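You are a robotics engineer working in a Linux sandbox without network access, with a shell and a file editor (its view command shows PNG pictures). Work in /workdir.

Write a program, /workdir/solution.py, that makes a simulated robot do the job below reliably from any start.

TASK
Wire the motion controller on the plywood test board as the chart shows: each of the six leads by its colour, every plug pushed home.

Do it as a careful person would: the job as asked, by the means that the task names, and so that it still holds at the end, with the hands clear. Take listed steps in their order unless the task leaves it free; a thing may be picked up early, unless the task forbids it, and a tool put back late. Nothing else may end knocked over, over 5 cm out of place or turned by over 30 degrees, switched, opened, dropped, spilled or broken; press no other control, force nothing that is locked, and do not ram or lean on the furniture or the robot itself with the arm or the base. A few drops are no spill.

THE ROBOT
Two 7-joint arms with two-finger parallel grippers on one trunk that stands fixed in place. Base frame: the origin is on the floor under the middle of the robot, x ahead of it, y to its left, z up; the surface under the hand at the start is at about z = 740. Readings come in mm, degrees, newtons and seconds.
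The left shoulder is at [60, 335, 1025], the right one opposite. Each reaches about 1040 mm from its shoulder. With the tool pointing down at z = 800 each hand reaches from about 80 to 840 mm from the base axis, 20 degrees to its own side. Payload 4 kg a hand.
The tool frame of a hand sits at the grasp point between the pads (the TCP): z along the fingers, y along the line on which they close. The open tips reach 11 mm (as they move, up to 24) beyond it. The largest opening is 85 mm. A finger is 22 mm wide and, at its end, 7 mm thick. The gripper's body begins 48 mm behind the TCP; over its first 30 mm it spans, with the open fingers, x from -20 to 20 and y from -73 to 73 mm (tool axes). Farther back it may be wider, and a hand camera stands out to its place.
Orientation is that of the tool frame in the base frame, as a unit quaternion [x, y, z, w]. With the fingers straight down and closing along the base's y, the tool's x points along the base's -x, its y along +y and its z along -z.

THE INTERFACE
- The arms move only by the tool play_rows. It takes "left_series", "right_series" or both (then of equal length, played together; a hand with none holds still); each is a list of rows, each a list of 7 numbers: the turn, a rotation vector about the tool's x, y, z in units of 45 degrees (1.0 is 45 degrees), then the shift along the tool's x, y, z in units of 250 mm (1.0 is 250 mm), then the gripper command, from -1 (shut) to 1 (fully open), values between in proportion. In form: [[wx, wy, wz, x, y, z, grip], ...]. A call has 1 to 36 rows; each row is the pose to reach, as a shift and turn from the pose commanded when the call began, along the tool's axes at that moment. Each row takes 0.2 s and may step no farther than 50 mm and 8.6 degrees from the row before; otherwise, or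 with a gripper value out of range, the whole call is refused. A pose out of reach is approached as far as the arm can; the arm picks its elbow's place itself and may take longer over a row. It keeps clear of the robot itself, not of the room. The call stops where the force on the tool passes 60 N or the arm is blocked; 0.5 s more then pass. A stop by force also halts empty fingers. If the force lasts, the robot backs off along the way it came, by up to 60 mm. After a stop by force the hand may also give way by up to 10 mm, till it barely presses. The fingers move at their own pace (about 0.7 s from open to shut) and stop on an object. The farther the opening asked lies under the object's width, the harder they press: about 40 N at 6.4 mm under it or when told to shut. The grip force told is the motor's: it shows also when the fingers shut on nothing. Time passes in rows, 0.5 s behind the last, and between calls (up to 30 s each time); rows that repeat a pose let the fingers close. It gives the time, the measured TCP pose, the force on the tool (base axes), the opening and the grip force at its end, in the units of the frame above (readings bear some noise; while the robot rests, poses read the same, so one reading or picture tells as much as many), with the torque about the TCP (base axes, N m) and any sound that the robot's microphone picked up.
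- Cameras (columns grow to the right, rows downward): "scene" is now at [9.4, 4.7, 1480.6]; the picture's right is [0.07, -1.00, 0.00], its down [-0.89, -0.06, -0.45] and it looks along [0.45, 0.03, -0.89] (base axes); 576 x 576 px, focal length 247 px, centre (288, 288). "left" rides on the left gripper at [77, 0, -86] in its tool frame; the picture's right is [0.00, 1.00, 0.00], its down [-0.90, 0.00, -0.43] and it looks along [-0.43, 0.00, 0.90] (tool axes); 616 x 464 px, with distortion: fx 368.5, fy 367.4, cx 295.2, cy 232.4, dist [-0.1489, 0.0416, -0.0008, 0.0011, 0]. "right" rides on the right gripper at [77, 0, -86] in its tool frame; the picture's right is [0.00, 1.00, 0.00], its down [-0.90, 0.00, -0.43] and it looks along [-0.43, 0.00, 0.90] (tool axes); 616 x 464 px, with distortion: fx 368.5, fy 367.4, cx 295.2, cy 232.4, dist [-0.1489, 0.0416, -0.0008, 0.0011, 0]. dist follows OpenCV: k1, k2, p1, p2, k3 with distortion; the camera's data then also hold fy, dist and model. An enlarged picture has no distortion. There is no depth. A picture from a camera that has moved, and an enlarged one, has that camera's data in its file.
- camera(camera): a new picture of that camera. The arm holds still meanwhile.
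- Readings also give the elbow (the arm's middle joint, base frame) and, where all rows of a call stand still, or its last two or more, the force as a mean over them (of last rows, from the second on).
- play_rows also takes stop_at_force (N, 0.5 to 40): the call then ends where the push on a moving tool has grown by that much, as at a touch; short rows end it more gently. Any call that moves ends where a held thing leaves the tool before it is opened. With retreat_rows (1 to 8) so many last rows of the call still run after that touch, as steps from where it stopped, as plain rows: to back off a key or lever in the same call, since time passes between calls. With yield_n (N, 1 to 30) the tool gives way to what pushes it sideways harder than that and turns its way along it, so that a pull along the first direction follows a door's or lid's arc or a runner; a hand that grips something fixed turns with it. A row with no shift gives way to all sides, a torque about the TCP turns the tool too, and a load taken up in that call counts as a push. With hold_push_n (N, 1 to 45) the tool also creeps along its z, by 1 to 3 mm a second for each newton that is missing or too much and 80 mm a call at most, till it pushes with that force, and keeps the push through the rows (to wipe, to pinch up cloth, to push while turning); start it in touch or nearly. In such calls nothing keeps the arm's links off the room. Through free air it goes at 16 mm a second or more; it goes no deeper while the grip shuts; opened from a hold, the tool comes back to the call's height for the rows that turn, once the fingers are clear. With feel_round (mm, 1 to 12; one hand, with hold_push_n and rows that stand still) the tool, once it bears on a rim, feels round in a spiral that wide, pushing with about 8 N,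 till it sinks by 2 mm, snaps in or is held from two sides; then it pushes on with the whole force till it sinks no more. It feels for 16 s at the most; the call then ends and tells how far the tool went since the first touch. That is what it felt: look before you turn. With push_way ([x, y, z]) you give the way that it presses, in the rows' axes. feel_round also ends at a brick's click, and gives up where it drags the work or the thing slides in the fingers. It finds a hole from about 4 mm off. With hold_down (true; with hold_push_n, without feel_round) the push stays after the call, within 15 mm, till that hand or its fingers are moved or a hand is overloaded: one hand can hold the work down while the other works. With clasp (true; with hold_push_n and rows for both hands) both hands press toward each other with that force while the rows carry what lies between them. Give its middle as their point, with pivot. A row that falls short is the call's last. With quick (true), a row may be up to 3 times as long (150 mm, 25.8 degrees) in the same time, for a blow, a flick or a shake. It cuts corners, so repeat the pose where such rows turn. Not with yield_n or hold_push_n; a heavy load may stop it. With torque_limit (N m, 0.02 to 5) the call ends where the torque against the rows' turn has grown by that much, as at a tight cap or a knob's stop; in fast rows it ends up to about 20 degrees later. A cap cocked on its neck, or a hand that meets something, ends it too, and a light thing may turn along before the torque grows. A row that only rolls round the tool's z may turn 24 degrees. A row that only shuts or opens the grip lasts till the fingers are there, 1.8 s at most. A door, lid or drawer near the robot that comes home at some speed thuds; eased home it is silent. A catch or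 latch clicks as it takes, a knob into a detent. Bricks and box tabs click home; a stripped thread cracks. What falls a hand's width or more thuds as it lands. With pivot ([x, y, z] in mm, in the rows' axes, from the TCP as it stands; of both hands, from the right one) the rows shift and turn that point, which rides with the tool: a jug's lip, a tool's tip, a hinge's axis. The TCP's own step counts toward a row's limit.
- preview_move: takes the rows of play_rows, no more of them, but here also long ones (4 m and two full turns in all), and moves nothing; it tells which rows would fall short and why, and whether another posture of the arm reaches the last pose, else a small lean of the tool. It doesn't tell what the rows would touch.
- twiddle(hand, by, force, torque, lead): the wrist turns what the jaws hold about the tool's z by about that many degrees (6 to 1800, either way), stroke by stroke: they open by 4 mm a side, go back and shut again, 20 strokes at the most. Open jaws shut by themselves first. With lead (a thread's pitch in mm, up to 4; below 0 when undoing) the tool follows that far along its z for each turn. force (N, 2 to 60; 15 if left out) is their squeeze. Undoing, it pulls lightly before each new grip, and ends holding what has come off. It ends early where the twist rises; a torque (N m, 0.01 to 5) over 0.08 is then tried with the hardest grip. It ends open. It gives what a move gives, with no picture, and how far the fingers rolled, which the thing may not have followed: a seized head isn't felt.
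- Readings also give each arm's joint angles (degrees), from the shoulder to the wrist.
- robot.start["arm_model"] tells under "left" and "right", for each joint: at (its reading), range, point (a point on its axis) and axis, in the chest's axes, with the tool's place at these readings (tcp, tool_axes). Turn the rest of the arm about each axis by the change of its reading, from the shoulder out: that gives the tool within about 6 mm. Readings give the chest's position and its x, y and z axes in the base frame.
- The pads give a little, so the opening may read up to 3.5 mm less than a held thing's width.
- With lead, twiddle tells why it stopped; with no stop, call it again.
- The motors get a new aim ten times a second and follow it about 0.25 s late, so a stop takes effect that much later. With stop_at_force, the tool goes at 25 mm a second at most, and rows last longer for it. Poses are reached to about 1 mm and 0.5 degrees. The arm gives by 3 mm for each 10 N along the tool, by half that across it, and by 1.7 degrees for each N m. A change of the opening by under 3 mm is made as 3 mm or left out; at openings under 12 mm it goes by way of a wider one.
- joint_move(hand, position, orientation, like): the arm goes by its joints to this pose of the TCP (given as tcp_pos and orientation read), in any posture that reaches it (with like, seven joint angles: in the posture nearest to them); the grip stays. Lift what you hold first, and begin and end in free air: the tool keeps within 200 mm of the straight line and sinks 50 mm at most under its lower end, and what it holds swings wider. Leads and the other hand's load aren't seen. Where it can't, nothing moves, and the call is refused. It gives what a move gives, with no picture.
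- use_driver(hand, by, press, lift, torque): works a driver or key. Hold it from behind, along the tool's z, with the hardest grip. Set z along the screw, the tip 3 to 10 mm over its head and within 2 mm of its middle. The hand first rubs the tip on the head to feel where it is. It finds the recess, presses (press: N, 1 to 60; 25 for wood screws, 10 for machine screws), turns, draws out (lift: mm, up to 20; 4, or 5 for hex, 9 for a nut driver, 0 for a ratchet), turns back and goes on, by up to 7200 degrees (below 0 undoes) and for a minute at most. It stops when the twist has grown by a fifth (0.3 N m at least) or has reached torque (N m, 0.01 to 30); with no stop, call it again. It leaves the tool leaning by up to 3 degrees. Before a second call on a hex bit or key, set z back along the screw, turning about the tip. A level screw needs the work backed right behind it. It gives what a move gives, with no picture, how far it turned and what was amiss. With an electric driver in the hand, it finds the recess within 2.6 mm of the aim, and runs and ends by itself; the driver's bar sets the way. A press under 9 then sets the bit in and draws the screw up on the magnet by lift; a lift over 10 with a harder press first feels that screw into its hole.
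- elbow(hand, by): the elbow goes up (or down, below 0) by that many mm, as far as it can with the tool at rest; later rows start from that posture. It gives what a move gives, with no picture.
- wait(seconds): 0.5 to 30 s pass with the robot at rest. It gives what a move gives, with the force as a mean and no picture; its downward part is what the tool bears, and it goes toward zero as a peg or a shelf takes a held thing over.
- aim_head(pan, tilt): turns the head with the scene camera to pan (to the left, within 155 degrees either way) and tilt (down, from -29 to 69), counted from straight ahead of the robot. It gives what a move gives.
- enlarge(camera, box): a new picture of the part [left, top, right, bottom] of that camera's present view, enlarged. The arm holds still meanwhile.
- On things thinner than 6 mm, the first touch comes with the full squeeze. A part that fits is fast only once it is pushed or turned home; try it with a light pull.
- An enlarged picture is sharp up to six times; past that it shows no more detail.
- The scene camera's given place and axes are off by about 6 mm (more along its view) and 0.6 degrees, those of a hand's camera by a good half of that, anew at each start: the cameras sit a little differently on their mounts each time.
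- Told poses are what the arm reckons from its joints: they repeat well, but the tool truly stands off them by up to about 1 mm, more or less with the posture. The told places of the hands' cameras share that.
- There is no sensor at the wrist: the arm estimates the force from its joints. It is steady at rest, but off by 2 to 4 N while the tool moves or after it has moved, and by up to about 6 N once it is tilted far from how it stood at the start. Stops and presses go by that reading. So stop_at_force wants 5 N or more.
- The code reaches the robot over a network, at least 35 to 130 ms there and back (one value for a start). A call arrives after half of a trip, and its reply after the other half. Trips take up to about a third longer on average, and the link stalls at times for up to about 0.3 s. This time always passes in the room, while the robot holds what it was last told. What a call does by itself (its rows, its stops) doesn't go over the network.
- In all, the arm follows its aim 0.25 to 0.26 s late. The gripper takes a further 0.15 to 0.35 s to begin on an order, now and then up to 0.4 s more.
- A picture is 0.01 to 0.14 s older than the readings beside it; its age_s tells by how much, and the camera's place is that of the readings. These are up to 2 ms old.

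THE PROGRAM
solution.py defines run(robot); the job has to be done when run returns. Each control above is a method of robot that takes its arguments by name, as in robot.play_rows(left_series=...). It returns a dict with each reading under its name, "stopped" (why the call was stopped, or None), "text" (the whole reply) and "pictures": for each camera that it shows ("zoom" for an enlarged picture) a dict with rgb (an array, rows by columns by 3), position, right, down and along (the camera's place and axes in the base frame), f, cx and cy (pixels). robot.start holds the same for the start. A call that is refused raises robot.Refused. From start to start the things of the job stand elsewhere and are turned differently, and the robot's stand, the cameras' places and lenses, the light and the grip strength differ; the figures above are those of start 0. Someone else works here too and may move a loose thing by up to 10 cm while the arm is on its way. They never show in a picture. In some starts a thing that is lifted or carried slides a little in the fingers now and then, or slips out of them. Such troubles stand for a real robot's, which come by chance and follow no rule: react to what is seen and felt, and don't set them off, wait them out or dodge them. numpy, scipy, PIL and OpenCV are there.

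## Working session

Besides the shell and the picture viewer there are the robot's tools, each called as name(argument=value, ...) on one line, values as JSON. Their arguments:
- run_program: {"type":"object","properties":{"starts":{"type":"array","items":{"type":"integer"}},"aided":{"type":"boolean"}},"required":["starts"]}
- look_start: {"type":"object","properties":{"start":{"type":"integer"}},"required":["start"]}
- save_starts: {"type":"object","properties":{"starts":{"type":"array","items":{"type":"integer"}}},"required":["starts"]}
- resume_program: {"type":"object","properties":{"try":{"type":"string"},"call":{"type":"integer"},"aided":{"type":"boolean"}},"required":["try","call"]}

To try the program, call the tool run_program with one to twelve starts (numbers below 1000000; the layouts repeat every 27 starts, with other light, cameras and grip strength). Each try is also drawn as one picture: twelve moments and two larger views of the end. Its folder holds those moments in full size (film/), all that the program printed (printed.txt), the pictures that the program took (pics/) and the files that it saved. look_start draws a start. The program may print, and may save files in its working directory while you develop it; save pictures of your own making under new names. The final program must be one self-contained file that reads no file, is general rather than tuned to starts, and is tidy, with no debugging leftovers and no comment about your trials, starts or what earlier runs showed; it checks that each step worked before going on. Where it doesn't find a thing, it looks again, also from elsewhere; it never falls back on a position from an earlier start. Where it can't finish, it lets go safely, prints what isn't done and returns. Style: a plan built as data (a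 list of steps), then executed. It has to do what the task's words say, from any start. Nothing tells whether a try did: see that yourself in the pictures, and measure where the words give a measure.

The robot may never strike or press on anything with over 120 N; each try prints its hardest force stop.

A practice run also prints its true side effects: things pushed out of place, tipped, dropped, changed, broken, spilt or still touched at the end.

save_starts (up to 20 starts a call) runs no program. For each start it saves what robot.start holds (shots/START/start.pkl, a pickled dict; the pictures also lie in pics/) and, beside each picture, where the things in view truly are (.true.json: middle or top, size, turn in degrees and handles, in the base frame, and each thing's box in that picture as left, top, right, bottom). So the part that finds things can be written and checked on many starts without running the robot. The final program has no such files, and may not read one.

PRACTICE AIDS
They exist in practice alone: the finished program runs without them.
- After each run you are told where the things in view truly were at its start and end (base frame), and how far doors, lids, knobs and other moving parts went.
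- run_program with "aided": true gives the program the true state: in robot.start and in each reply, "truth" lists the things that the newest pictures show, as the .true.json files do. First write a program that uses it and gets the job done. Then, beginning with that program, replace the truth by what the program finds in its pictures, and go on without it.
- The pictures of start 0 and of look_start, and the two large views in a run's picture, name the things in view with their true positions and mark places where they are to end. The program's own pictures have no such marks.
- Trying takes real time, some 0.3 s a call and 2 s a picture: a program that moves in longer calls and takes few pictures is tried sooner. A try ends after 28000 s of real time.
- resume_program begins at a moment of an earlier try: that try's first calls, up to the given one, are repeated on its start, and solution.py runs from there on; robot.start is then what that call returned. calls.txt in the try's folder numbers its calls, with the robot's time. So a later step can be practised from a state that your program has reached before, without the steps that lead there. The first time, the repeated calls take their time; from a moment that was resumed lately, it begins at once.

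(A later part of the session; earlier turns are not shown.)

View /workdir/out/a.png

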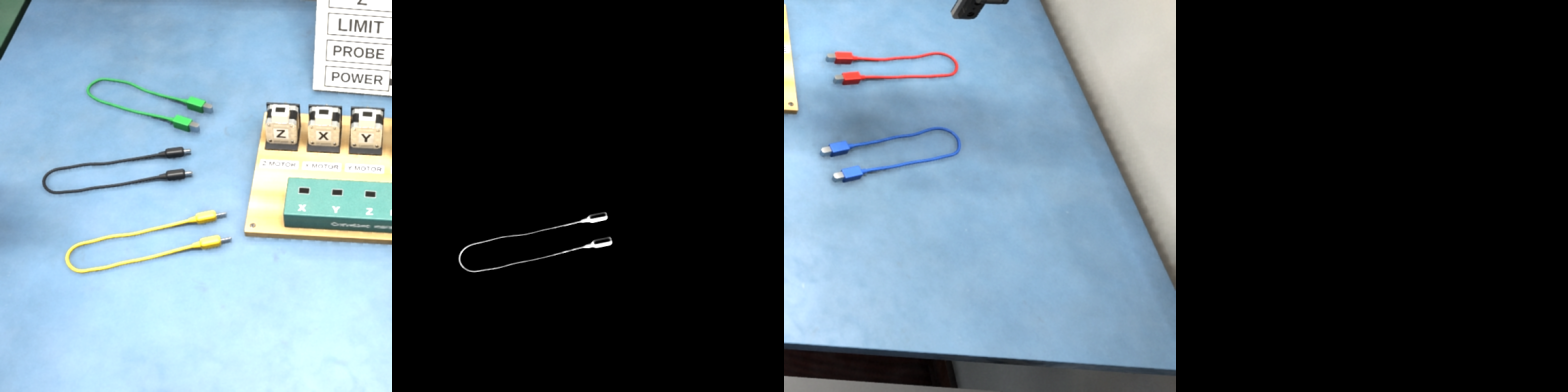

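```bash
cd /workdir && wc -l src/* && cat src/a_base.py src/b_motion.py
```

```text
   72 src/a_base.py
  291 src/b_motion.py
  167 src/c_picture.py
  275 src/d_things.py
  725 src/e_job.py
 1530 total
"""Wire the motion controller on the test board as its chart shows.

A lead is lifted by one plug so that the other hangs straight down.  Each hand
then takes one hanging plug in a grasp fit for pushing, and both plugs are
steered into their sockets by the hand cameras and pushed until they snap home.
Lengths are in mm, angles in degrees, forces in newtons.
"""
import math
from collections import namedtuple
from contextlib import suppress
from dataclasses import dataclass

import cv2
import numpy as np
from scipy.spatial.transform import Rotation

AHEAD, LEFT, UP = np.eye(3)


class Setback(Exception):
    """A step did not have the effect that it should have."""


# ---------------------------------------------------------------- geometry

def unit(v):
    return np.asarray(v, float) / np.linalg.norm(v)


def level(v):
    """The horizontal direction of a vector."""
    return unit([v[0], v[1], 0.0])


def bearing(v):
    """The angle of a vector about the vertical."""
    return math.degrees(math.atan2(v[1], v[0]))


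def wrapped(angle):
    return (angle + 180) % 360 - 180


def turn(vector):
    """The rotation matrix of a rotation vector in degrees."""
    return Rotation.from_rotvec(vector, degrees=True).as_matrix()


def turn_vector(matrix):
    return Rotation.from_matrix(matrix).as_rotvec(degrees=True)


def leaning(side, angle=0.0):
    """Tool axes with the camera on the given side and the wrist leant toward it."""
    side, a = level(side), math.radians(angle)
    x = side * math.cos(a) - UP * math.sin(a)
    z = -side * math.sin(a) - UP * math.cos(a)
    return np.column_stack([x, np.cross(z, x), z])


def tilt_and_yaw(axes):
    """Split tool axes into a yaw about the vertical and the tilt that follows it."""
    hinge = np.cross(-UP, axes[:, 2])
    size = np.linalg.norm(hinge)
    tilt = hinge / max(size, 1e-9) * math.degrees(math.atan2(size, -axes[2, 2]))
    return tilt, bearing(turn(-tilt) @ axes[:, 0])


def from_tilt_and_yaw(tilt, yaw):
    return turn(tilt) @ turn(UP * yaw) @ leaning(AHEAD)


# ---------------------------------------------------------------- the arms

WRIST_BACK = 310.0          # from the TCP back to the wrist joint
WRIST_REACH = 255.0, 705.0  # usable distances from the shoulder to the wrist
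OPEN, SHUT = 85.0, 0.0
ROWS_PER_CALL = 36
DEGREES_PER_ROW = 8.0
OVERSTRAIN = 1e4
ROWS_PER_SWING = 6          # the period of a hanging lead

# The grasp for pushing: the tool leans against the plug, so that the cord leaves past the gripper's back.
LEAN = 35.0
GRASPED_FRONT = np.array([6.45, 0.0, 32.0])          # the plug's front in the tool's axes


def crowding(poses, other):
    """By how much a hand, on its way through poses, comes too near the other's wrist and the forearm above it."""
    spine = np.array([[0, 0, 0], [77, 0, -86], [0, 0, -150], [0, 0, -WRIST_BACK]])
    points = np.vstack([place + spine @ axes.T for place, axes in poses])
    forearm = other.place - WRIST_BACK * other.axes[:, 2] + np.outer(np.arange(0, 301, 50), UP)
    return max(0.0, 140 - np.linalg.norm(points[:, None] - forearm, axis=2).min())


class Chain:
    """The joint model of one arm."""

    def __init__(self, start, hand):
        model = start['arm_model'][hand]
        chest = np.array(start['chest axes'], float).T
        origin = np.array(start['chest position'], float)
        self.at = np.array(model['at'], float)
        self.low, self.high = np.array(model['range'], float).T
        self.points = np.array(model['point']) @ chest.T + origin
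        self.axes = np.array([unit(a) for a in model['axis']]) @ chest.T
        self.tcp = chest @ model['tcp'] + origin
        self.tool = Rotation.from_matrix(chest @ np.array(model['tool_axes']).T).as_matrix()
        self.shoulder = self.points[1]

    def forward(self, angles):
        """The TCP, the tool axes, and the joints' points and axes."""
        spin, shift, points, axes = np.eye(3), np.zeros(3), [], []
        for own, point, axis in zip(turn(self.axes * (angles - self.at)[:, None]), self.points, self.axes):
            points.append(spin @ point + shift)
            axes.append(spin @ axis)
            shift = shift + spin @ (point - own @ point)
            spin = spin @ own
        return spin @ self.tcp + shift, spin @ self.tool, np.array(points), np.array(axes)

    def inverse(self, place, axes, angles):
        """The posture nearest to the given one that has this pose, or None."""
        for _ in range(40):
            tcp, tool, points, hinges = self.forward(angles)
            error = np.r_[(place - tcp) / 200, np.radians(turn_vector(axes @ tool.T))]
            if np.linalg.norm(error) < 2e-3:
                return angles
            jacobian = np.vstack([np.cross(hinges, tcp - points).T / 200, hinges.T])
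            step = np.degrees(jacobian.T @ np.linalg.solve(jacobian @ jacobian.T + 2e-3 * np.eye(6), error))
            angles = angles + step * min(1.0, 20 / np.abs(step).max())
        return None

    def reaches(self, place, axes):
        """Whether the tool can have a pose, with neither the elbow nor the wrist at the end of its range."""
        direction = axes[:, 2]
        to_wrist = place - WRIST_BACK * direction - self.shoulder
        span, (upper, fore) = np.linalg.norm(to_wrist), np.linalg.norm(np.diff(self.points[1::2], axis=0), axis=1)
        if not WRIST_REACH[0] < span < WRIST_REACH[1]:
            return False
        bend = math.acos(to_wrist @ direction / span) - math.acos((span ** 2 + fore ** 2 - upper ** 2) / (2 * span * fore))
        return math.degrees(bend) < self.high[5] - 4

    def room(self, angles):
        """How far each joint is from the end of its range."""
        return np.minimum(angles - self.low, self.high - angles)

    def elbow_up(self, place, axes):
        """The posture for this pose with the elbow on top and no joint flipped, or None."""
        to_wrist = place - WRIST_BACK * axes[:, 2] - self.shoulder
        first = bearing(to_wrist) * np.sign(self.axes[0, 2])
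        found = [self.inverse(place, axes, np.array([first, 30, 0, 85, 0, 65, roll], float))
                 for roll in (-120, 0, 120)]
        found = [q for q in found if q is not None and q[5] > 0 and self.room(q).min() > 0]
        return max(found, key=lambda q: self.forward(q)[2][3, 2]) if found else None

    def strain(self, poses, angles):
        """How awkward it is to follow the poses from this posture; past OVERSTRAIN, the joints may not do it."""
        side, cost = np.sign(self.shoulder[1]), 0.0
        for place, axes in poses:
            following = self.inverse(place, axes, angles)
            if following is None:
                return OVERSTRAIN * len(poses)
            points, room = self.forward(following)[2], self.room(following)
            elbow_out = side * points[3, 1] - max(side * self.shoulder[1], side * points[5, 1])
            cost += (1 + (np.abs(following - angles).max() / 10) ** 2 + np.maximum(0, 12 - room).sum()
                     + max(0.0, elbow_out - 40) + 10 * (following[5] < 5) + OVERSTRAIN * (room.min() < 0))
            angles = following
        return cost


class Arm:
    """One arm, with the pose that it was last told to have."""

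    def __init__(self, cell, hand):
        self.cell, self.hand = cell, hand
        self.chain = Chain(cell.robot.start, hand)
        self.outward = LEFT * np.sign(self.chain.shoulder[1])
        self.side = LEFT if hand == 'left' else -AHEAD          # to which it leans when it pushes a plug
        self.opening = min(self.width, OPEN)
        self.camera_shift = np.zeros(3)
        self.held = None
        self.take_measured_pose()

    def reading(self, name):
        return np.array(self.cell.readings[f'{self.hand}_{name}'], float)

    @property
    def width(self):
        return float(self.reading('grip_width'))

    @property
    def measured(self):
        return self.reading('tcp_pos'), Rotation.from_quat(self.reading('orientation')).as_matrix()

    @property
    def front(self):
        """The front of a plug that it holds for pushing."""
        place, axes = self.measured
        return place + axes @ GRASPED_FRONT

    @property
    def is_turned_away(self):
        """Whether it holds a plug for pushing, but with the camera to another side than its own."""
        return self.held.fit and self.held.axes[:, 0] @ self.side < 0.5

    def is_at(self, place, axes, distance, angle):
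        """Whether the tool is within so many mm and degrees of a pose."""
        own = Pose(*self.measured)
        return np.linalg.norm(own.place - place) <= distance and np.linalg.norm(turn_vector(own.axes @ axes.T)) <= angle

    def take_measured_pose(self):
        self.place, self.axes = self.measured

    def within_reach(self, place, axes):
        """The axes, leant toward the shoulder or away from it as far as it takes to reach the place."""
        hinge = np.cross(level(place - self.chain.shoulder), UP)
        for angle in sorted(range(-20, 80, 2), key=abs):
            leant = turn(hinge * angle) @ axes
            if self.chain.reaches(place, leant):
                return leant
        raise Setback(f'the {self.hand} hand cannot reach {np.round(place)}')

    def routes(self, place, axes, step, rows):
        """Straight ways to a pose: yawing either way round, leant throughout or upright in between.

        With a lead in hand, the speed rises and falls over one period of its swing, which leaves it still.
        """
        ramp = ROWS_PER_SWING if self.held else 1
        (tilt0, yaw0), (tilt1, yaw1) = tilt_and_yaw(self.axes), tilt_and_yaw(axes)
        short = wrapped(yaw1 - yaw0)
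        for yaw in (short, short - math.copysign(360, short)):
            first, last = np.r_[tilt0, yaw0], np.r_[tilt1, yaw0 + yaw]
            for corners in ([first, last], [first, first * [0, 0, 0, 1], last * [0, 0, 0, 1], last]):
                corners = np.array(corners)
                legs = np.diff(corners, axis=0)
                tilts, yaws = np.linalg.norm(legs[:, :3], axis=1), np.abs(legs[:, 3])
                marks = np.r_[0, np.cumsum(np.sqrt(tilts ** 2 + tilts * yaws + yaws ** 2) + 1e-6)]
                count = math.ceil(max(1, rows - ramp + 1, marks[-1] / DEGREES_PER_ROW,
                                      np.linalg.norm(place - self.place) / step))
                shares = np.cumsum(np.convolve(np.ones(count), np.ones(ramp))) / (count * ramp)
                angles = np.column_stack([np.interp(shares * marks[-1], marks, c) for c in corners.T])
                yield [(self.place + (place - self.place) * s, from_tilt_and_yaw(a[:3], a[3]))
                       for s, a in zip(shares, angles)]

    def route(self, place, axes, step, rows=1):
        """The easiest straight way to a pose, and its strain; with little yaw, the plain one if it will do at all."""
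        angles, best, least = self.reading('joint angles'), None, math.inf
        little_yaw = abs(wrapped(tilt_and_yaw(axes)[1] - tilt_and_yaw(self.axes)[1])) < 60
        for poses in self.routes(place, axes, step, rows):
            cost = self.chain.strain(poses, angles)
            if cost < least:
                best, least = poses, cost
            if least < (OVERSTRAIN if little_yaw else 3 * len(poses)):
                break
        return best, least

    def rows(self, poses):
        return [[*(turn_vector(self.axes.T @ axes) / 45).tolist(), *(self.axes.T @ (place - self.place) / 250).tolist(),
                 2 * self.opening / OPEN - 1] for place, axes in poses]

    def move(self, place=None, axes=None, step=40.0, **options):
        place = self.place if place is None else place
        return self.cell.move({self: (place, self.axes if axes is None else axes)}, step, **options)

    def go(self, place, axes, step):
        """Go through free air to a pose: straight if the joints allow it."""
        if self.route(place, axes, step)[1] < OVERSTRAIN:
            self.move(place, axes, step)
        else:
            self.swing_to(place, axes)

    def grip(self, opening):
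        self.opening = opening
        return self.cell.play({self: [(self.place, self.axes)] * 2})

    def swing_to(self, place, axes):
        """Go to a pose by the joints, ending with the elbow on top."""
        posture = self.chain.elbow_up(place, axes)
        if posture is None:
            raise Setback(f'the {self.hand} arm has no posture for {np.round(place)}')
        self.cell.call('joint_move', hand=self.hand, position=place.tolist(),
                       orientation=Rotation.from_matrix(axes).as_quat().tolist(), like=posture.tolist())
        self.take_measured_pose()

    def look(self, at=None, field=None):
        """A picture from this hand, or an enlarged one that shows `field` mm around a point."""
        return self.cell.look(self.hand, at, field, self.measured[1] @ self.camera_shift)


class Cell:
    """The robot: its two arms, its cameras and its latest readings."""

    def __init__(self, robot):
        self.robot, self.readings = robot, robot.start
        self.left, self.right = self.arms = Arm(self, 'left'), Arm(self, 'right')
        self.table_colour = {}

    def other(self, arm):
        return self.right if arm is self.left else self.left

    def call(self, tool, **arguments):
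        try:
            self.readings = getattr(self.robot, tool)(**arguments)
        except self.robot.Refused as refusal:
            raise Setback(f'{tool} was refused: {refusal}') from None
        return self.readings

    def play(self, series, **options):
        """Play equally long lists of poses, one for each arm that moves, till they end or are stopped."""
        length = len(next(iter(series.values())))
        size = math.ceil(length / math.ceil(length / ROWS_PER_CALL))
        for first in range(0, length, size):
            part = {arm: poses[first:first + size] for arm, poses in series.items()}
            reply = self.call('play_rows', **{f'{arm.hand}_series': arm.rows(p) for arm, p in part.items()}, **options)
            for arm, poses in part.items():
                arm.place, arm.axes = poses[-1]
                if reply['stopped'] or not arm.is_at(*poses[-1], 3, 2):
                    arm.take_measured_pose()
            if reply['stopped']:
                break
        return reply

    def move(self, goals, step=40.0, **options):
        """Move one arm or both in straight lines; only a stop that was asked for is in order."""
        for _ in range(2):
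            series = {arm: arm.route(*goal, step)[0] for arm, goal in goals.items()}
            while min(map(len, series.values())) < (rows := max(map(len, series.values()))):
                series = {arm: poses if len(poses) == rows else arm.route(*goals[arm], step, rows)[0]
                          for arm, poses in series.items()}
            reply = self.play(series, **options)
            if 'stop_at_force' in options:
                return reply
            if reply['stopped']:
                raise Setback(reply['stopped'])
            short = [arm for arm, goal in goals.items() if not arm.is_at(*goal, 3, 2)]
            if not short:
                return reply
        if not all(arm.is_at(*goals[arm], 8, 5) for arm in short):
            raise Setback(f'the {short[0].hand} hand fell short of {np.round(goals[short[0]][0])}')
        return reply

    def look(self, camera, at=None, field=None, shift=np.zeros(3)):
        if at is None:
            return Picture(self.robot.camera(camera=camera)['pictures'][camera], shift, self.table_colour.get(camera))
        view = self.view(camera, shift)
        size = np.array(view.size, float)
        half = size / 2 * np.clip(field * view.scale(at) / size[1], 1 / 6, 1)
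        middle = np.clip(view.project(at), half, size - half)
        reply = self.robot.enlarge(camera=camera, box=np.r_[middle - half, middle + half].tolist())
        return Picture(reply['pictures']['zoom'], shift, self.table_colour.get(camera))

    def view(self, camera, shift):
        """Where a camera now is, reckoned from its first picture without taking another."""
        if camera == 'scene':
            return self.overview
        start, (place, axes) = self.robot.start, getattr(self, camera).measured
        moved = axes @ Rotation.from_quat(start[camera + '_orientation']).as_matrix().T
        data = dict(start['pictures'][camera])
        data['position'] = place + moved @ (np.array(data['position']) - start[camera + '_tcp_pos'])
        data.update({name: moved @ data[name] for name in ('right', 'down', 'along')})
        return Picture(data, shift)
```

```bash
cd /workdir && cat src/c_picture.py
```

```text
# ---------------------------------------------------------------- pictures

# Tints are log(R/G) and log(B/G) less those of the table, which cancels shadows and colour casts.
TINTS = {'table': (0.0, 0.0), 'neutral': (0.21, -0.21), 'plywood': (0.33, -0.5), 'teal': (-0.18, -0.24),
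         'red': (1.3, -0.35), 'green': (-0.42, -0.66), 'blue': (-0.28, 0.4), 'yellow': (0.41, -1.2)}


class Picture:
    """A camera's picture together with the camera's place."""

    def __init__(self, data, shift=np.zeros(3), table_colour=None):
        self.rgb = cv2.GaussianBlur(np.asarray(data['rgb'], np.float32), (0, 0), 0.8)
        self.size = self.rgb.shape[1::-1]
        self.place = np.array(data['position'], float) + shift
        self.axes = np.column_stack([data['right'], data['down'], data['along']]).astype(float)
        self.focal = np.array([data['f'], data.get('fy', data['f'])], float)
        self.centre = np.array([data['cx'], data['cy']], float)
        self.lens = np.array(data.get('dist', np.zeros(5)), float)
        self.table_colour = table_colour

    def scale(self, points):
        """Pixels per mm at the depth of the points."""
        return self.focal[0] / np.maximum((points - self.place) @ self.axes[:, 2], 1.0)

    def project(self, points):
        seen = (points - self.place) @ self.axes
        flat = seen[..., :2] / np.maximum(seen[..., 2:], 1.0)
        r2 = np.minimum((flat ** 2).sum(-1, keepdims=True), 2.0)
        return flat * (1 + self.lens[0] * r2 + self.lens[1] * r2 ** 2) * self.focal + self.centre

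    def shows(self, points, margin=3):
        pixels = self.project(points)
        return np.all((pixels > margin) & (pixels < np.array(self.size) - 1 - margin), axis=-1)

    def sample(self, image, points):
        """The values that an image of this view has at a two-dimensional array of points."""
        pixels = self.project(points).astype(np.float32)
        return cv2.remap(image, pixels, None, cv2.INTER_LINEAR, borderMode=cv2.BORDER_REPLICATE)

    def colour_at(self, points):
        """The typical log colour at the points, taken from the bluer half of them."""
        colours = np.log(self.sample(self.rgb, points)[self.shows(points)] + 3)
        blueness = colours[:, 2] - colours[:, 0]
        return np.median(colours[blueness >= np.percentile(blueness, 30)], axis=0)

    def differs_from(self, other):
        """Whether something has moved between two pictures of the same view."""
        change = cv2.GaussianBlur(self.rgb - other.rgb * (self.rgb.mean() / other.rgb.mean()), (0, 0), 1.5)
        return np.count_nonzero(np.abs(change).max(2) > 12) > 150

    def darkness(self):
        return -np.log(self.rgb.mean(2) + 5) / 0.6

    def likeness(self, colour):
        """For each pixel, from 0 to 1, how surely it has the named colour."""
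        logs = np.log(cv2.GaussianBlur(self.rgb, (0, 0), 0.8) + 3) - self.table_colour
        tint, bright = logs[..., [0, 2]] - logs[..., [1]], logs.mean(2)

        def likelier(own, other):
            step = np.subtract(own, other)
            return ((tint - other) @ step / (step @ step) - 0.3) / 0.4

        name = 'neutral' if colour in ('white', 'black') else colour
        tests = {other: likelier(TINTS[name], TINTS[other]) for other in TINTS if other != name}
        if name != colour:                    # told apart by the brightness of the table round about
            table = self.likeness('table') * np.clip((bright + 0.9) / 0.3, 0, 1)
            bright = bright - cv2.blur(bright * table, (61, 61)) / (cv2.blur(table, (61, 61)) + 0.01)
            tests['opposite'] = 1 + (bright if colour == 'white' else -bright) / 0.3
        if colour == 'white':                 # both mirror the table with their flanks
            tests['table'] += 0.2
        elif colour == 'black':
            tests['table'] = np.maximum(tests['table'], (-bright - 0.4) / 0.3)
            tests.update({other: likelier(np.divide(TINTS[name], 2), TINTS[other]) for other in ('teal', 'blue')})
        return np.clip(np.min(list(tests.values()), axis=0), 0, 1).astype(np.float32)


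# A shape is known by its outline in a view: points on it, their outward directions and their tangents.
Outline = namedtuple('Outline', 'points outward along')
Pose = namedtuple('Pose', 'place axes')


def joined(outlines):
    return Outline(*map(np.vstack, zip(*outlines)))


def rigid(own):
    """The outline, for any view and pose, of a shape whose edges are fixed in it."""
    return lambda picture, pose: Outline(pose.place + own.points @ pose.axes.T, own.outward @ pose.axes.T,
                                         own.along @ pose.axes.T)


def straight_edge(start, end, outward, spacing=1.5):
    count = max(1, round(np.linalg.norm(end - start) / spacing))
    points = start + (end - start) * ((np.arange(count) + 0.5) / count)[:, None]
    return Outline(points, np.tile(unit(outward), (count, 1)), np.tile(unit(end - start), (count, 1)))


def grid(*spans):
    """All combinations of offsets, each given as (reach, step)."""
    steps = [np.arange(-round(reach / step), round(reach / step) + 1) * step for reach, step in spans]
    return np.stack(np.meshgrid(*steps, indexing='ij'), -1).reshape(-1, len(spans))


def contrast(picture, like, outline, shifts, inside=1.5, outside=1.5):
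    """For each shift of an outline, how much more `like` there is just inside it than just outside."""
    scores = []
    for some in np.array_split(shifts, 1 + len(shifts) // 4000):
        points = outline.points + some[:, None]
        step = (picture.sample(like, points - inside * outline.outward)
                - picture.sample(like, points + outside * outline.outward))
        scores.append(np.clip(step, -1, 1).mean(1))
    return np.concatenate(scores)


def shift_to_edges(picture, outline):
    """The shift across a view that lays an outline best on edges of any colour."""
    shifts, logs = grid((10, 0.5), (10, 0.5)) @ picture.axes[:, :2].T, np.log(picture.rgb + 5)
    inner, outer = (picture.sample(logs, outline.points + shifts[:, None] + gap * outline.outward) for gap in (-0.5, 0.5))
    return shifts[np.minimum(np.linalg.norm(inner - outer, axis=2), 0.25).mean(1).argmax()]


def find_edges(picture, like, outline, reach):
    """Where the picture's edge lies outward of each outline point, and how clear that edge is."""
    pixel = 1 / np.median(picture.scale(outline.points))
    step = pixel / 2
    gate = round(max(0.3, 1.5 * pixel) / step)
    offsets = np.arange(-round(reach / step) - gate - 2, round(reach / step) + gate + 3) * step
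    points = outline.points[:, None] + offsets[:, None] * outline.outward[:, None]
    colours, likes = picture.sample(picture.rgb, points), picture.sample(like, points)
    slope = np.linalg.norm(np.gradient(colours, axis=1), axis=2)[:, gate:-gate]
    clear = np.clip(likes[:, :-2 * gate] - likes[:, 2 * gate:], 0, 1)
    rows, best = np.arange(len(slope)), 1 + (np.sqrt(slope) * clear)[:, 1:-1].argmax(1)
    for _ in range(2):
        best = np.clip(best - 1 + np.argmax([slope[rows, best + k] for k in (-1, 0, 1)], axis=0), 1, slope.shape[1] - 2)
    before, top, after = (slope[rows, best + k] for k in (-1, 0, 1))
    between = np.clip((after - before) / np.maximum(2 * (2 * top - before - after), 1e-6), -0.5, 0.5)
    return offsets[gate + best] + between * step, clear[rows, best] * picture.shows(outline.points), pixel


def fit_outline(views, outline_of, pose, leeway, reaches=(2.5, 1.5, 0.8, 0.5)):
    """Move a pose till the shape's outline lies on the edges of the views.

    `leeway` is how far the pose may be off along and about its own axes.
    Returns the pose and the share of the outline that has found an edge.
    """
    first, stiffness = pose, np.diag(1 / np.r_[leeway[:3], np.radians(leeway[3:])] ** 2)
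    for reach in reaches:
        rows, gaps, clear, noise = [], [], [], []
        for picture, like in views:
            outline = outline_of(picture, pose)
            offset, clarity, pixel = find_edges(picture, like, outline, reach)
            normal = np.cross(outline.points - picture.place, outline.along)
            normal /= np.linalg.norm(normal, axis=1, keepdims=True)
            rows.append(np.hstack([normal @ first.axes, np.cross(outline.points - pose.place, normal) @ first.axes]))
            gaps.append(offset * (normal * outline.outward).sum(1))
            clear.append(np.clip((clarity - 0.15) / 0.35, 0, 1))
            noise.append(np.full(len(offset), max(0.1, 0.7 * pixel)))
        rows, gaps, clear, noise = np.vstack(rows), *map(np.concatenate, (gaps, clear, noise))
        moved = np.r_[(pose.place - first.place) @ first.axes, np.radians(turn_vector(first.axes.T @ pose.axes))]
        change = np.zeros(6)
        for tolerance in (reach, reach / 2, reach / 4, reach / 6, reach / 8):
            weight = clear / (1 + ((gaps - rows @ change) / np.maximum(noise, tolerance)) ** 2) ** 2 / (2 * noise) ** 2
            change = np.linalg.solve((rows.T * weight) @ rows + stiffness, (rows.T * weight) @ gaps - stiffness @ moved)
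        pose = Pose(pose.place + first.axes @ change[:3], turn(first.axes @ np.degrees(change[3:])) @ pose.axes)
    return pose, float(np.mean((clear > 0.3) & (np.abs(gaps - rows @ change) < 2.5 * noise)))
```

```bash
cd /workdir && cat src/d_things.py
```

```text
# ---------------------------------------------------------------- the things and how they are found

# A plug's pose lies in the front face of its body: x across its width, y across its height, z along its nose.
# Its body is a box with rounded bevels: on the long edges, and how far in and how far back at the ends.
PlugKind = namedtuple('PlugKind', 'width height length bevels rounding nose hole')
BLOCK = PlugKind(width=14.0, height=15.0, length=26.5, bevels=(0.75, 1.7, 0.8), rounding=0.6, nose=13.0, hole=(9.1, 13.1))
JACK = PlugKind(width=12.0, height=13.0, length=25.3, bevels=(2.0, 1.0, 2.15), rounding=1.3, nose=14.0, hole=(4.5,))
BARREL = JACK._replace(nose=10.0, hole=(6.6,))
BODY_LENGTH, SLEEVE_LENGTH = 26.0, 9.0

# The board's pose lies in the middle of the controller's row of sockets.
SOCKETS = {'X': (0, 105, 0), 'Y': (0, 63, 0), 'Z': (0, 21, 0),
           'LIMIT': (0, -21, 0), 'PROBE': (0, -63, 0), 'POWER': (0, -105, 0),
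           'Z MOTOR': (110, 146, 30), 'X MOTOR': (110, 88, 30), 'Y MOTOR': (110, 30, 30),
           'SUPPLY': (104, -32, 6), 'SENSOR': (108, -92, -2), 'PLATE': (104, -148, -8)}
BOARD_HEIGHT = 42.0         # of the controller's top over the table
BOARD_MIDDLE, BOARD_HALF_SIZE = np.array([60, 0]), np.array([105, 178])

# The chart, in the order in which the left hand always leans over sockets that are still empty.
Lead = namedtuple('Lead', 'colour kind controller device')
CHART = [Lead('white', JACK, 'PROBE', 'PLATE'),
         Lead('yellow', JACK, 'LIMIT', 'SENSOR'),
         Lead('black', BARREL, 'POWER', 'SUPPLY'),
         Lead('green', BLOCK, 'Y', 'Y MOTOR'),
         Lead('red', BLOCK, 'X', 'X MOTOR'),
         Lead('blue', BLOCK, 'Z', 'Z MOTOR')]

FINGER_TIP, FINGER_HALF_WIDTH = 23.6, 11.0


def plug_outline(kind):
    """The outline of a plug's body and of the sleeve behind it."""
    (edge, inset, back), signs = kind.bevels, grid(*[(1, 1)] * 3)
    signs, half = signs[np.all(signs != 0, axis=1)], np.array([kind.width, kind.height, kind.length]) / 2 - kind.rounding
    cuts = [edge, 0, back], [0, edge, back], [edge + 0.6 * inset, inset, 0], [inset, edge + 0.6 * inset, 0]
    core = np.vstack([signs * (half - cut) for cut in cuts]) - [0, 0, BODY_LENGTH / 2]

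    def outline(picture, pose):
        corners = pose.place + core @ pose.axes.T
        middle, nose = corners.mean(0), pose.axes[:, 2]
        ring = cv2.convexHull(picture.project(corners).astype(np.float32), returnPoints=False)[:, 0]
        edges = []
        for start, end in zip(corners[ring], corners[np.roll(ring, -1)]):
            outward = unit(np.cross(start - picture.place, end - start))
            outward *= np.sign(outward @ (start - middle))
            edges.append(straight_edge(start + kind.rounding * outward, end + kind.rounding * outward, outward))
        body = joined(edges)
        side = unit(np.cross(middle - picture.place, nose))
        backward = np.cross(unit(middle - picture.place), side)
        bare = (np.abs((body.points - middle) @ side) > 4.8) | (body.outward @ backward < 0.3)
        end = pose.place - nose * (BODY_LENGTH + SLEEVE_LENGTH)
        sleeve = [straight_edge(end + s * 2.75, end + s * 3.3 + nose * 4.5, s) for s in (side, -side)]
        return joined([Outline(*(part[bare] for part in body)), *sleeve])
    return outline


def socket_outline(sockets):
    """The outline of the holes of sockets, each given as its place in the pose's axes and its size."""
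    parts = []
    for place, hole in sockets:
        if len(hole) == 2:
            for out, along in ((AHEAD, LEFT), (-AHEAD, LEFT), (LEFT, AHEAD), (-LEFT, AHEAD)):
                middle, half = place + out * np.r_[hole, 0] / 2, along * (np.r_[hole, 0] / 2 - 0.6)
                parts.append(straight_edge(middle - half, middle + half, out))
        else:
            out = turn(np.arange(0, 360, 15)[:, None] * UP) @ AHEAD
            parts.append(Outline(place + out * hole[0] / 2, out, np.cross(UP, out)))
    return rigid(joined(parts))


def finger_outline(opening):
    """The outline of the fingertips as their own hand's camera sees them."""
    x, tip, parts = FINGER_HALF_WIDTH, FINGER_TIP, []
    for s in (-1, 1):
        inner = s * opening / 2
        for start, end, out in (((x - 0.6, inner + s, tip - 2.2), (x - 0.6, inner + 7 * s, tip - 2.2), (0.87, 0, 0.5)),
                                ((x - 5, inner, tip), (5 - x, inner, tip), (0, -s, 0)),
                                ((-x, inner, tip - 5), (-x, inner, tip - 25), (0, -s, 0))):
            parts.append(straight_edge(np.array(start), np.array(end), out, 0.5 if out[0] else 1.0))
    return rigid(joined(parts))


def fit_fingers(picture, tool, opening):
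    """The pose at which a hand's camera sees its own fingertips, and how well they fit."""
    like, outline = picture.darkness() + 0.8 * picture.likeness('neutral'), finger_outline(opening)
    shifts = grid((10, 1), (9, 0.75), (16, 1.5)) @ tool.axes.T
    best = shifts[contrast(picture, like, outline(picture, tool), shifts, 0.8, 0.8).argmax()]
    return fit_outline([(picture, like)], outline, Pose(tool.place + best, tool.axes), [20] * 3 + [0.01] * 3,
                       (1.2, 1.0, 0.8, 0.5))


def spot_board(picture, table_z):
    """The board's rough pose from the teal controller with plywood around it, and how sure that is."""
    x, y = np.meshgrid(np.arange(300, 900, 2.0), np.arange(-400, 500, 2.0), indexing='ij')
    points = np.dstack([x, y, np.full_like(x, table_z + BOARD_HEIGHT)])
    teal, wood = np.zeros((2, 81, 181), np.float32)
    teal[25:56, 30:151] = 1
    wood[57:66, 15:166] = wood[20:56, 12:26] = wood[20:56, 155:169] = 1
    score = sum(cv2.filter2D(picture.sample(picture.likeness(colour), points), -1, mask / mask.sum())
                for colour, mask in (('teal', teal), ('plywood', wood))) / 2
    return Pose(points.reshape(-1, 3)[score.argmax()], np.eye(3)), float(score.max())


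def fit_board(pictures, board):
    """The board's pose from the holes of all its sockets, and how well they fit."""
    outline = socket_outline([(np.array(SOCKETS[name], float), lead.kind.hole)
                              for lead in CHART for name in (lead.controller, lead.device)])
    views = [(picture, picture.darkness()) for picture in pictures]
    for span, yaws in (((30, 2.0), (0,)), ((4, 1.0), np.arange(-3, 3.1, 0.75))):
        shifts, trials = grid(span, span, (6, 3)), []
        for yaw in yaws:
            axes = turn(UP * yaw) @ board.axes
            few = Outline(*(part[::3] for part in outline(None, Pose(board.place, axes))))
            score = sum(contrast(picture, like, few, shifts, 2.0, span[1]) for picture, like in views)
            trials.append((score.max(), Pose(board.place + shifts[score.argmax()], axes)))
        board = max(trials, key=lambda trial: trial[0])[1]
    return fit_outline(views, outline, board, [10, 10, 10, 0.01, 0.01, 3], (2.0, 1.5, 1.0, 1.0))


def fit_socket(pictures, socket, hole):
    """A socket's pose from close pictures, near where it is expected, and how well it fits."""
    outline, trials = socket_outline([(np.zeros(3), hole)]), []
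    shifts = grid((9, 0.4), (9, 0.4), (4 * (len(pictures) > 1), 1))
    for sign in (1, -1):                      # a hole is dark unless it mirrors a lamp
        views = [(picture, sign * picture.darkness()) for picture in pictures]
        score = sum(contrast(picture, cv2.GaussianBlur(like, (0, 0), 0.2 * picture.scale(socket.place)),
                             outline(picture, socket), shifts, 0.8, 0.35) for picture, like in views)
        trials.append((score.max() * (1 if sign > 0 else 0.6), views, shifts[score.argmax()]))
    _, views, shift = max(trials, key=lambda trial: trial[0])
    leeway = [5, 5, 3 if len(pictures) > 1 else 0.01, 0.01, 0.01, 0.5]
    return fit_outline(views, outline, Pose(socket.place + shift, socket.axes), leeway, (0.8, 0.5, 0.4))


def is_empty(picture, socket, lead):
    """Whether a picture shows a socket's open hole within its metal rim."""
    seen, support = fit_socket([picture], socket, lead.kind.hole)
    rim = socket_outline([(np.zeros(3), lead.kind.hole)])(picture, seen)
    hole, metal = picture.sample(picture.darkness(), rim.points + np.multiply.outer([-1.0, 0.35], rim.outward))
    return support > 0.7 and np.percentile(np.abs(hole - metal), 25) > 0.8 and np.linalg.norm(seen.place - socket.place) < 4


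def lying(centre, yaw):
    """The pose of a plug that lies with its body's centre at a place."""
    nose = turn(UP * yaw) @ AHEAD
    return Pose(centre + nose * BODY_LENGTH / 2, np.column_stack([np.cross(UP, nose), UP, nose]))


def upright(front, side):
    """The pose of a plug with its nose down and its x toward a side."""
    return Pose(front, leaning(side))


def rolled(plug, angle):
    """A plug's pose turned about its nose."""
    return Pose(plug.place, plug.axes @ turn(UP * angle))


def flanks(plug):
    """A plug's pose with each of its flanks in turn as its x."""
    return [rolled(plug, angle) for angle in (0, 90, 180, 270)]


def roll_of(plug, side):
    """By how much a hanging plug's x is turned away from a side."""
    return wrapped(tilt_and_yaw(plug.axes)[1] - bearing(side))


def tilt_of(plug):
    """A hanging plug's tilt about its own axes: sideways, in pitch, and none about its nose."""
    return tilt_and_yaw(plug.axes)[0] @ plug.axes


def followed(plug, limits):
    """A hanging plug's pose with no more tilt than a hand may follow."""
    tilt = tilt_of(plug)
    return Pose(plug.place, plug.axes @ turn(-tilt) @ turn(np.clip(tilt, *limits)))


def misfit(plug, limits):
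    """By how much a hanging plug is tilted farther than the hand follows and the grasp makes up for."""
    tilt = tilt_of(plug)
    return np.linalg.norm(tilt - np.clip(tilt, *np.add(limits, [(-8, -12, -1), (8, 8, 1)])))


def centre_of(plug):
    return plug.place - plug.axes[:, 2] * BODY_LENGTH / 2


def spot_plugs(picture, lead, table_z, allowed):
    """The plugs of a lead that lie on the table where `allowed` holds, with their scores, best first."""
    like, table = picture.likeness(lead.colour), picture.likeness('table')
    x, y = np.meshgrid(np.arange(150, 1100, 1.5), np.arange(-750, 850, 1.5), indexing='ij')
    points = np.dstack([x, y, np.full_like(x, table_z + lead.kind.height / 2)])
    flat = picture.sample(like, points) * picture.shows(points) * allowed(points)
    near = cv2.dilate(flat, np.ones((7, 7)))
    blob = cv2.GaussianBlur(flat, (0, 0), 3) - cv2.blur(flat, (31, 31))
    blob *= cv2.blur(picture.sample(table, points), (31, 31)) > 0.3
    outline, shifts, found = plug_outline(lead.kind), grid((7.5, 1.5), (7.5, 1.5), (0, 1)), []
    probes = np.array([np.outer([22, 28, 34], UP),                # where no cord should be, and where it may leave
                       *(np.outer([7, 13, 19], turn(LEFT * kink) @ -UP) - 35 * UP for kink in (-45, -22, 0, 22, 45))])
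    for _ in range(8):
        row, column = np.unravel_index(blob.argmax(), blob.shape)
        if blob[row, column] < 0.25:
            break
        cv2.circle(blob, (int(column), int(row)), 8, 0, -1)
        trials = []
        for yaw in range(0, 360, 12):
            pose = lying(points[row, column], yaw)
            score = contrast(picture, like, outline(picture, pose), shifts, 2.0, 2.6)
            pose = Pose(pose.place + shifts[score.argmax()], pose.axes)
            cells = np.round((pose.place + probes @ pose.axes.T - points[0, 0])[..., :2] / 1.5)
            ahead, *behind = near[tuple(np.clip(cells, 0, np.array(near.shape) - 1).astype(int).T)].mean(0)
            trials.append((score.max() + 0.15 * (max(behind) - ahead - 1), pose))
        score, pose = max(trials, key=lambda trial: trial[0])
        inside = centre_of(pose) + grid((3, 1.5), (0, 1), (9, 1.5)) @ pose.axes.T
        found.append((score * min(1.0, picture.sample(like, inside[None]).mean() / 0.8), pose))
    kept = []
    for score, pose in sorted(found, key=lambda trial: -trial[0]):
        if score > 0.4 and not any(overlap(other, pose) for _, other in kept):
            kept.append((score, pose))
    kept = [(score + 0.2 * any(side_by_side(pose, other) for _, other in kept), pose) for score, pose in kept]
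    return sorted((trial for trial in kept if trial[0] > 0.6), key=lambda trial: -trial[0])[:2]


def overlap(plug, other):
    """Whether two finds are too close to be two plugs."""
    across, _, along = np.abs((centre_of(other) - centre_of(plug)) @ plug.axes)
    return across < 10.5 and along < 24


def side_by_side(plug, other):
    """Whether two plugs lie so close that the flanks between them do not show."""
    across, _, along = np.abs((centre_of(other) - centre_of(plug)) @ plug.axes)
    return 10 < across < 23 and along < 15 and abs(plug.axes[:, 2] @ other.axes[:, 2]) > 0.8


def turned(plug, vector):
    """A plug's pose turned about its body's centre."""
    axes = turn(vector) @ plug.axes
    return Pose(centre_of(plug) + axes[:, 2] * BODY_LENGTH / 2, axes)


def search_plug(views, outline, plug, turns, shifts, gap):
    """Of all the turns and shifts of a plug, the one that the views bear out best."""
    trials = [turned(plug, vector) for vector in turns]
    scores = np.array([sum(contrast(picture, like, outline(picture, trial), shifts, gap, gap) for picture, like in views)
                       for trial in trials])
    trial, shift = np.unravel_index(scores.argmax(), scores.shape)
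    return Pose(trials[trial].place + shifts[shift], trials[trial].axes)


def spot_hanging(views, kind, expected, reach):
    """The pose of a plug that hangs within reach of an expected one, and how well it fits the views."""
    shifts, votes = grid(*[(reach, 2.5)] * 3), 1.0
    points = (centre_of(expected) + shifts).reshape(round(len(shifts) ** (1 / 3)), -1, 3)
    for picture, like in views:
        narrow, wide = (cv2.GaussianBlur(like, (0, 0), mm * picture.scale(expected.place)) for mm in (3.5, 12))
        votes = np.minimum(votes, (picture.sample(narrow - wide, points) * picture.shows(points)).ravel())
    tilts, fits = [tilt for tilt in grid((75, 15), (75, 15), (0, 1)) if np.linalg.norm(tilt) < 80], []
    while len(fits) < 3 and not any(support > 0.8 for _, support in fits):
        shift = shifts[votes.argmax()]
        votes[np.linalg.norm(shifts - shift, axis=1) < 25] = -1
        plug = search_plug(views, plug_outline(kind), Pose(expected.place + shift, expected.axes), tilts,
                           grid(*[(8, 2)] * 3), 1.5)
        fits.append(fit_plug(views, kind, plug))
    return max(fits, key=lambda fit: fit[1])


def fit_plug(views, kind, plug):
    """A plug's pose near an expected one, at any roll, and how well it fits."""
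    outline, fits = plug_outline(kind), []
    for roll in range(-90, 90, 15):
        trial = search_plug(views, outline, plug, [plug.axes[:, 2] * roll], grid(*[(4, 1)] * 3), 1.0)
        fits.append(fit_outline(views, outline, trial, [9, 9, 9, 15, 15, 15], (3, 3, 2, 1.2, 0.8, 0.5)))
    return max(fits, key=lambda fit: fit[1])
```

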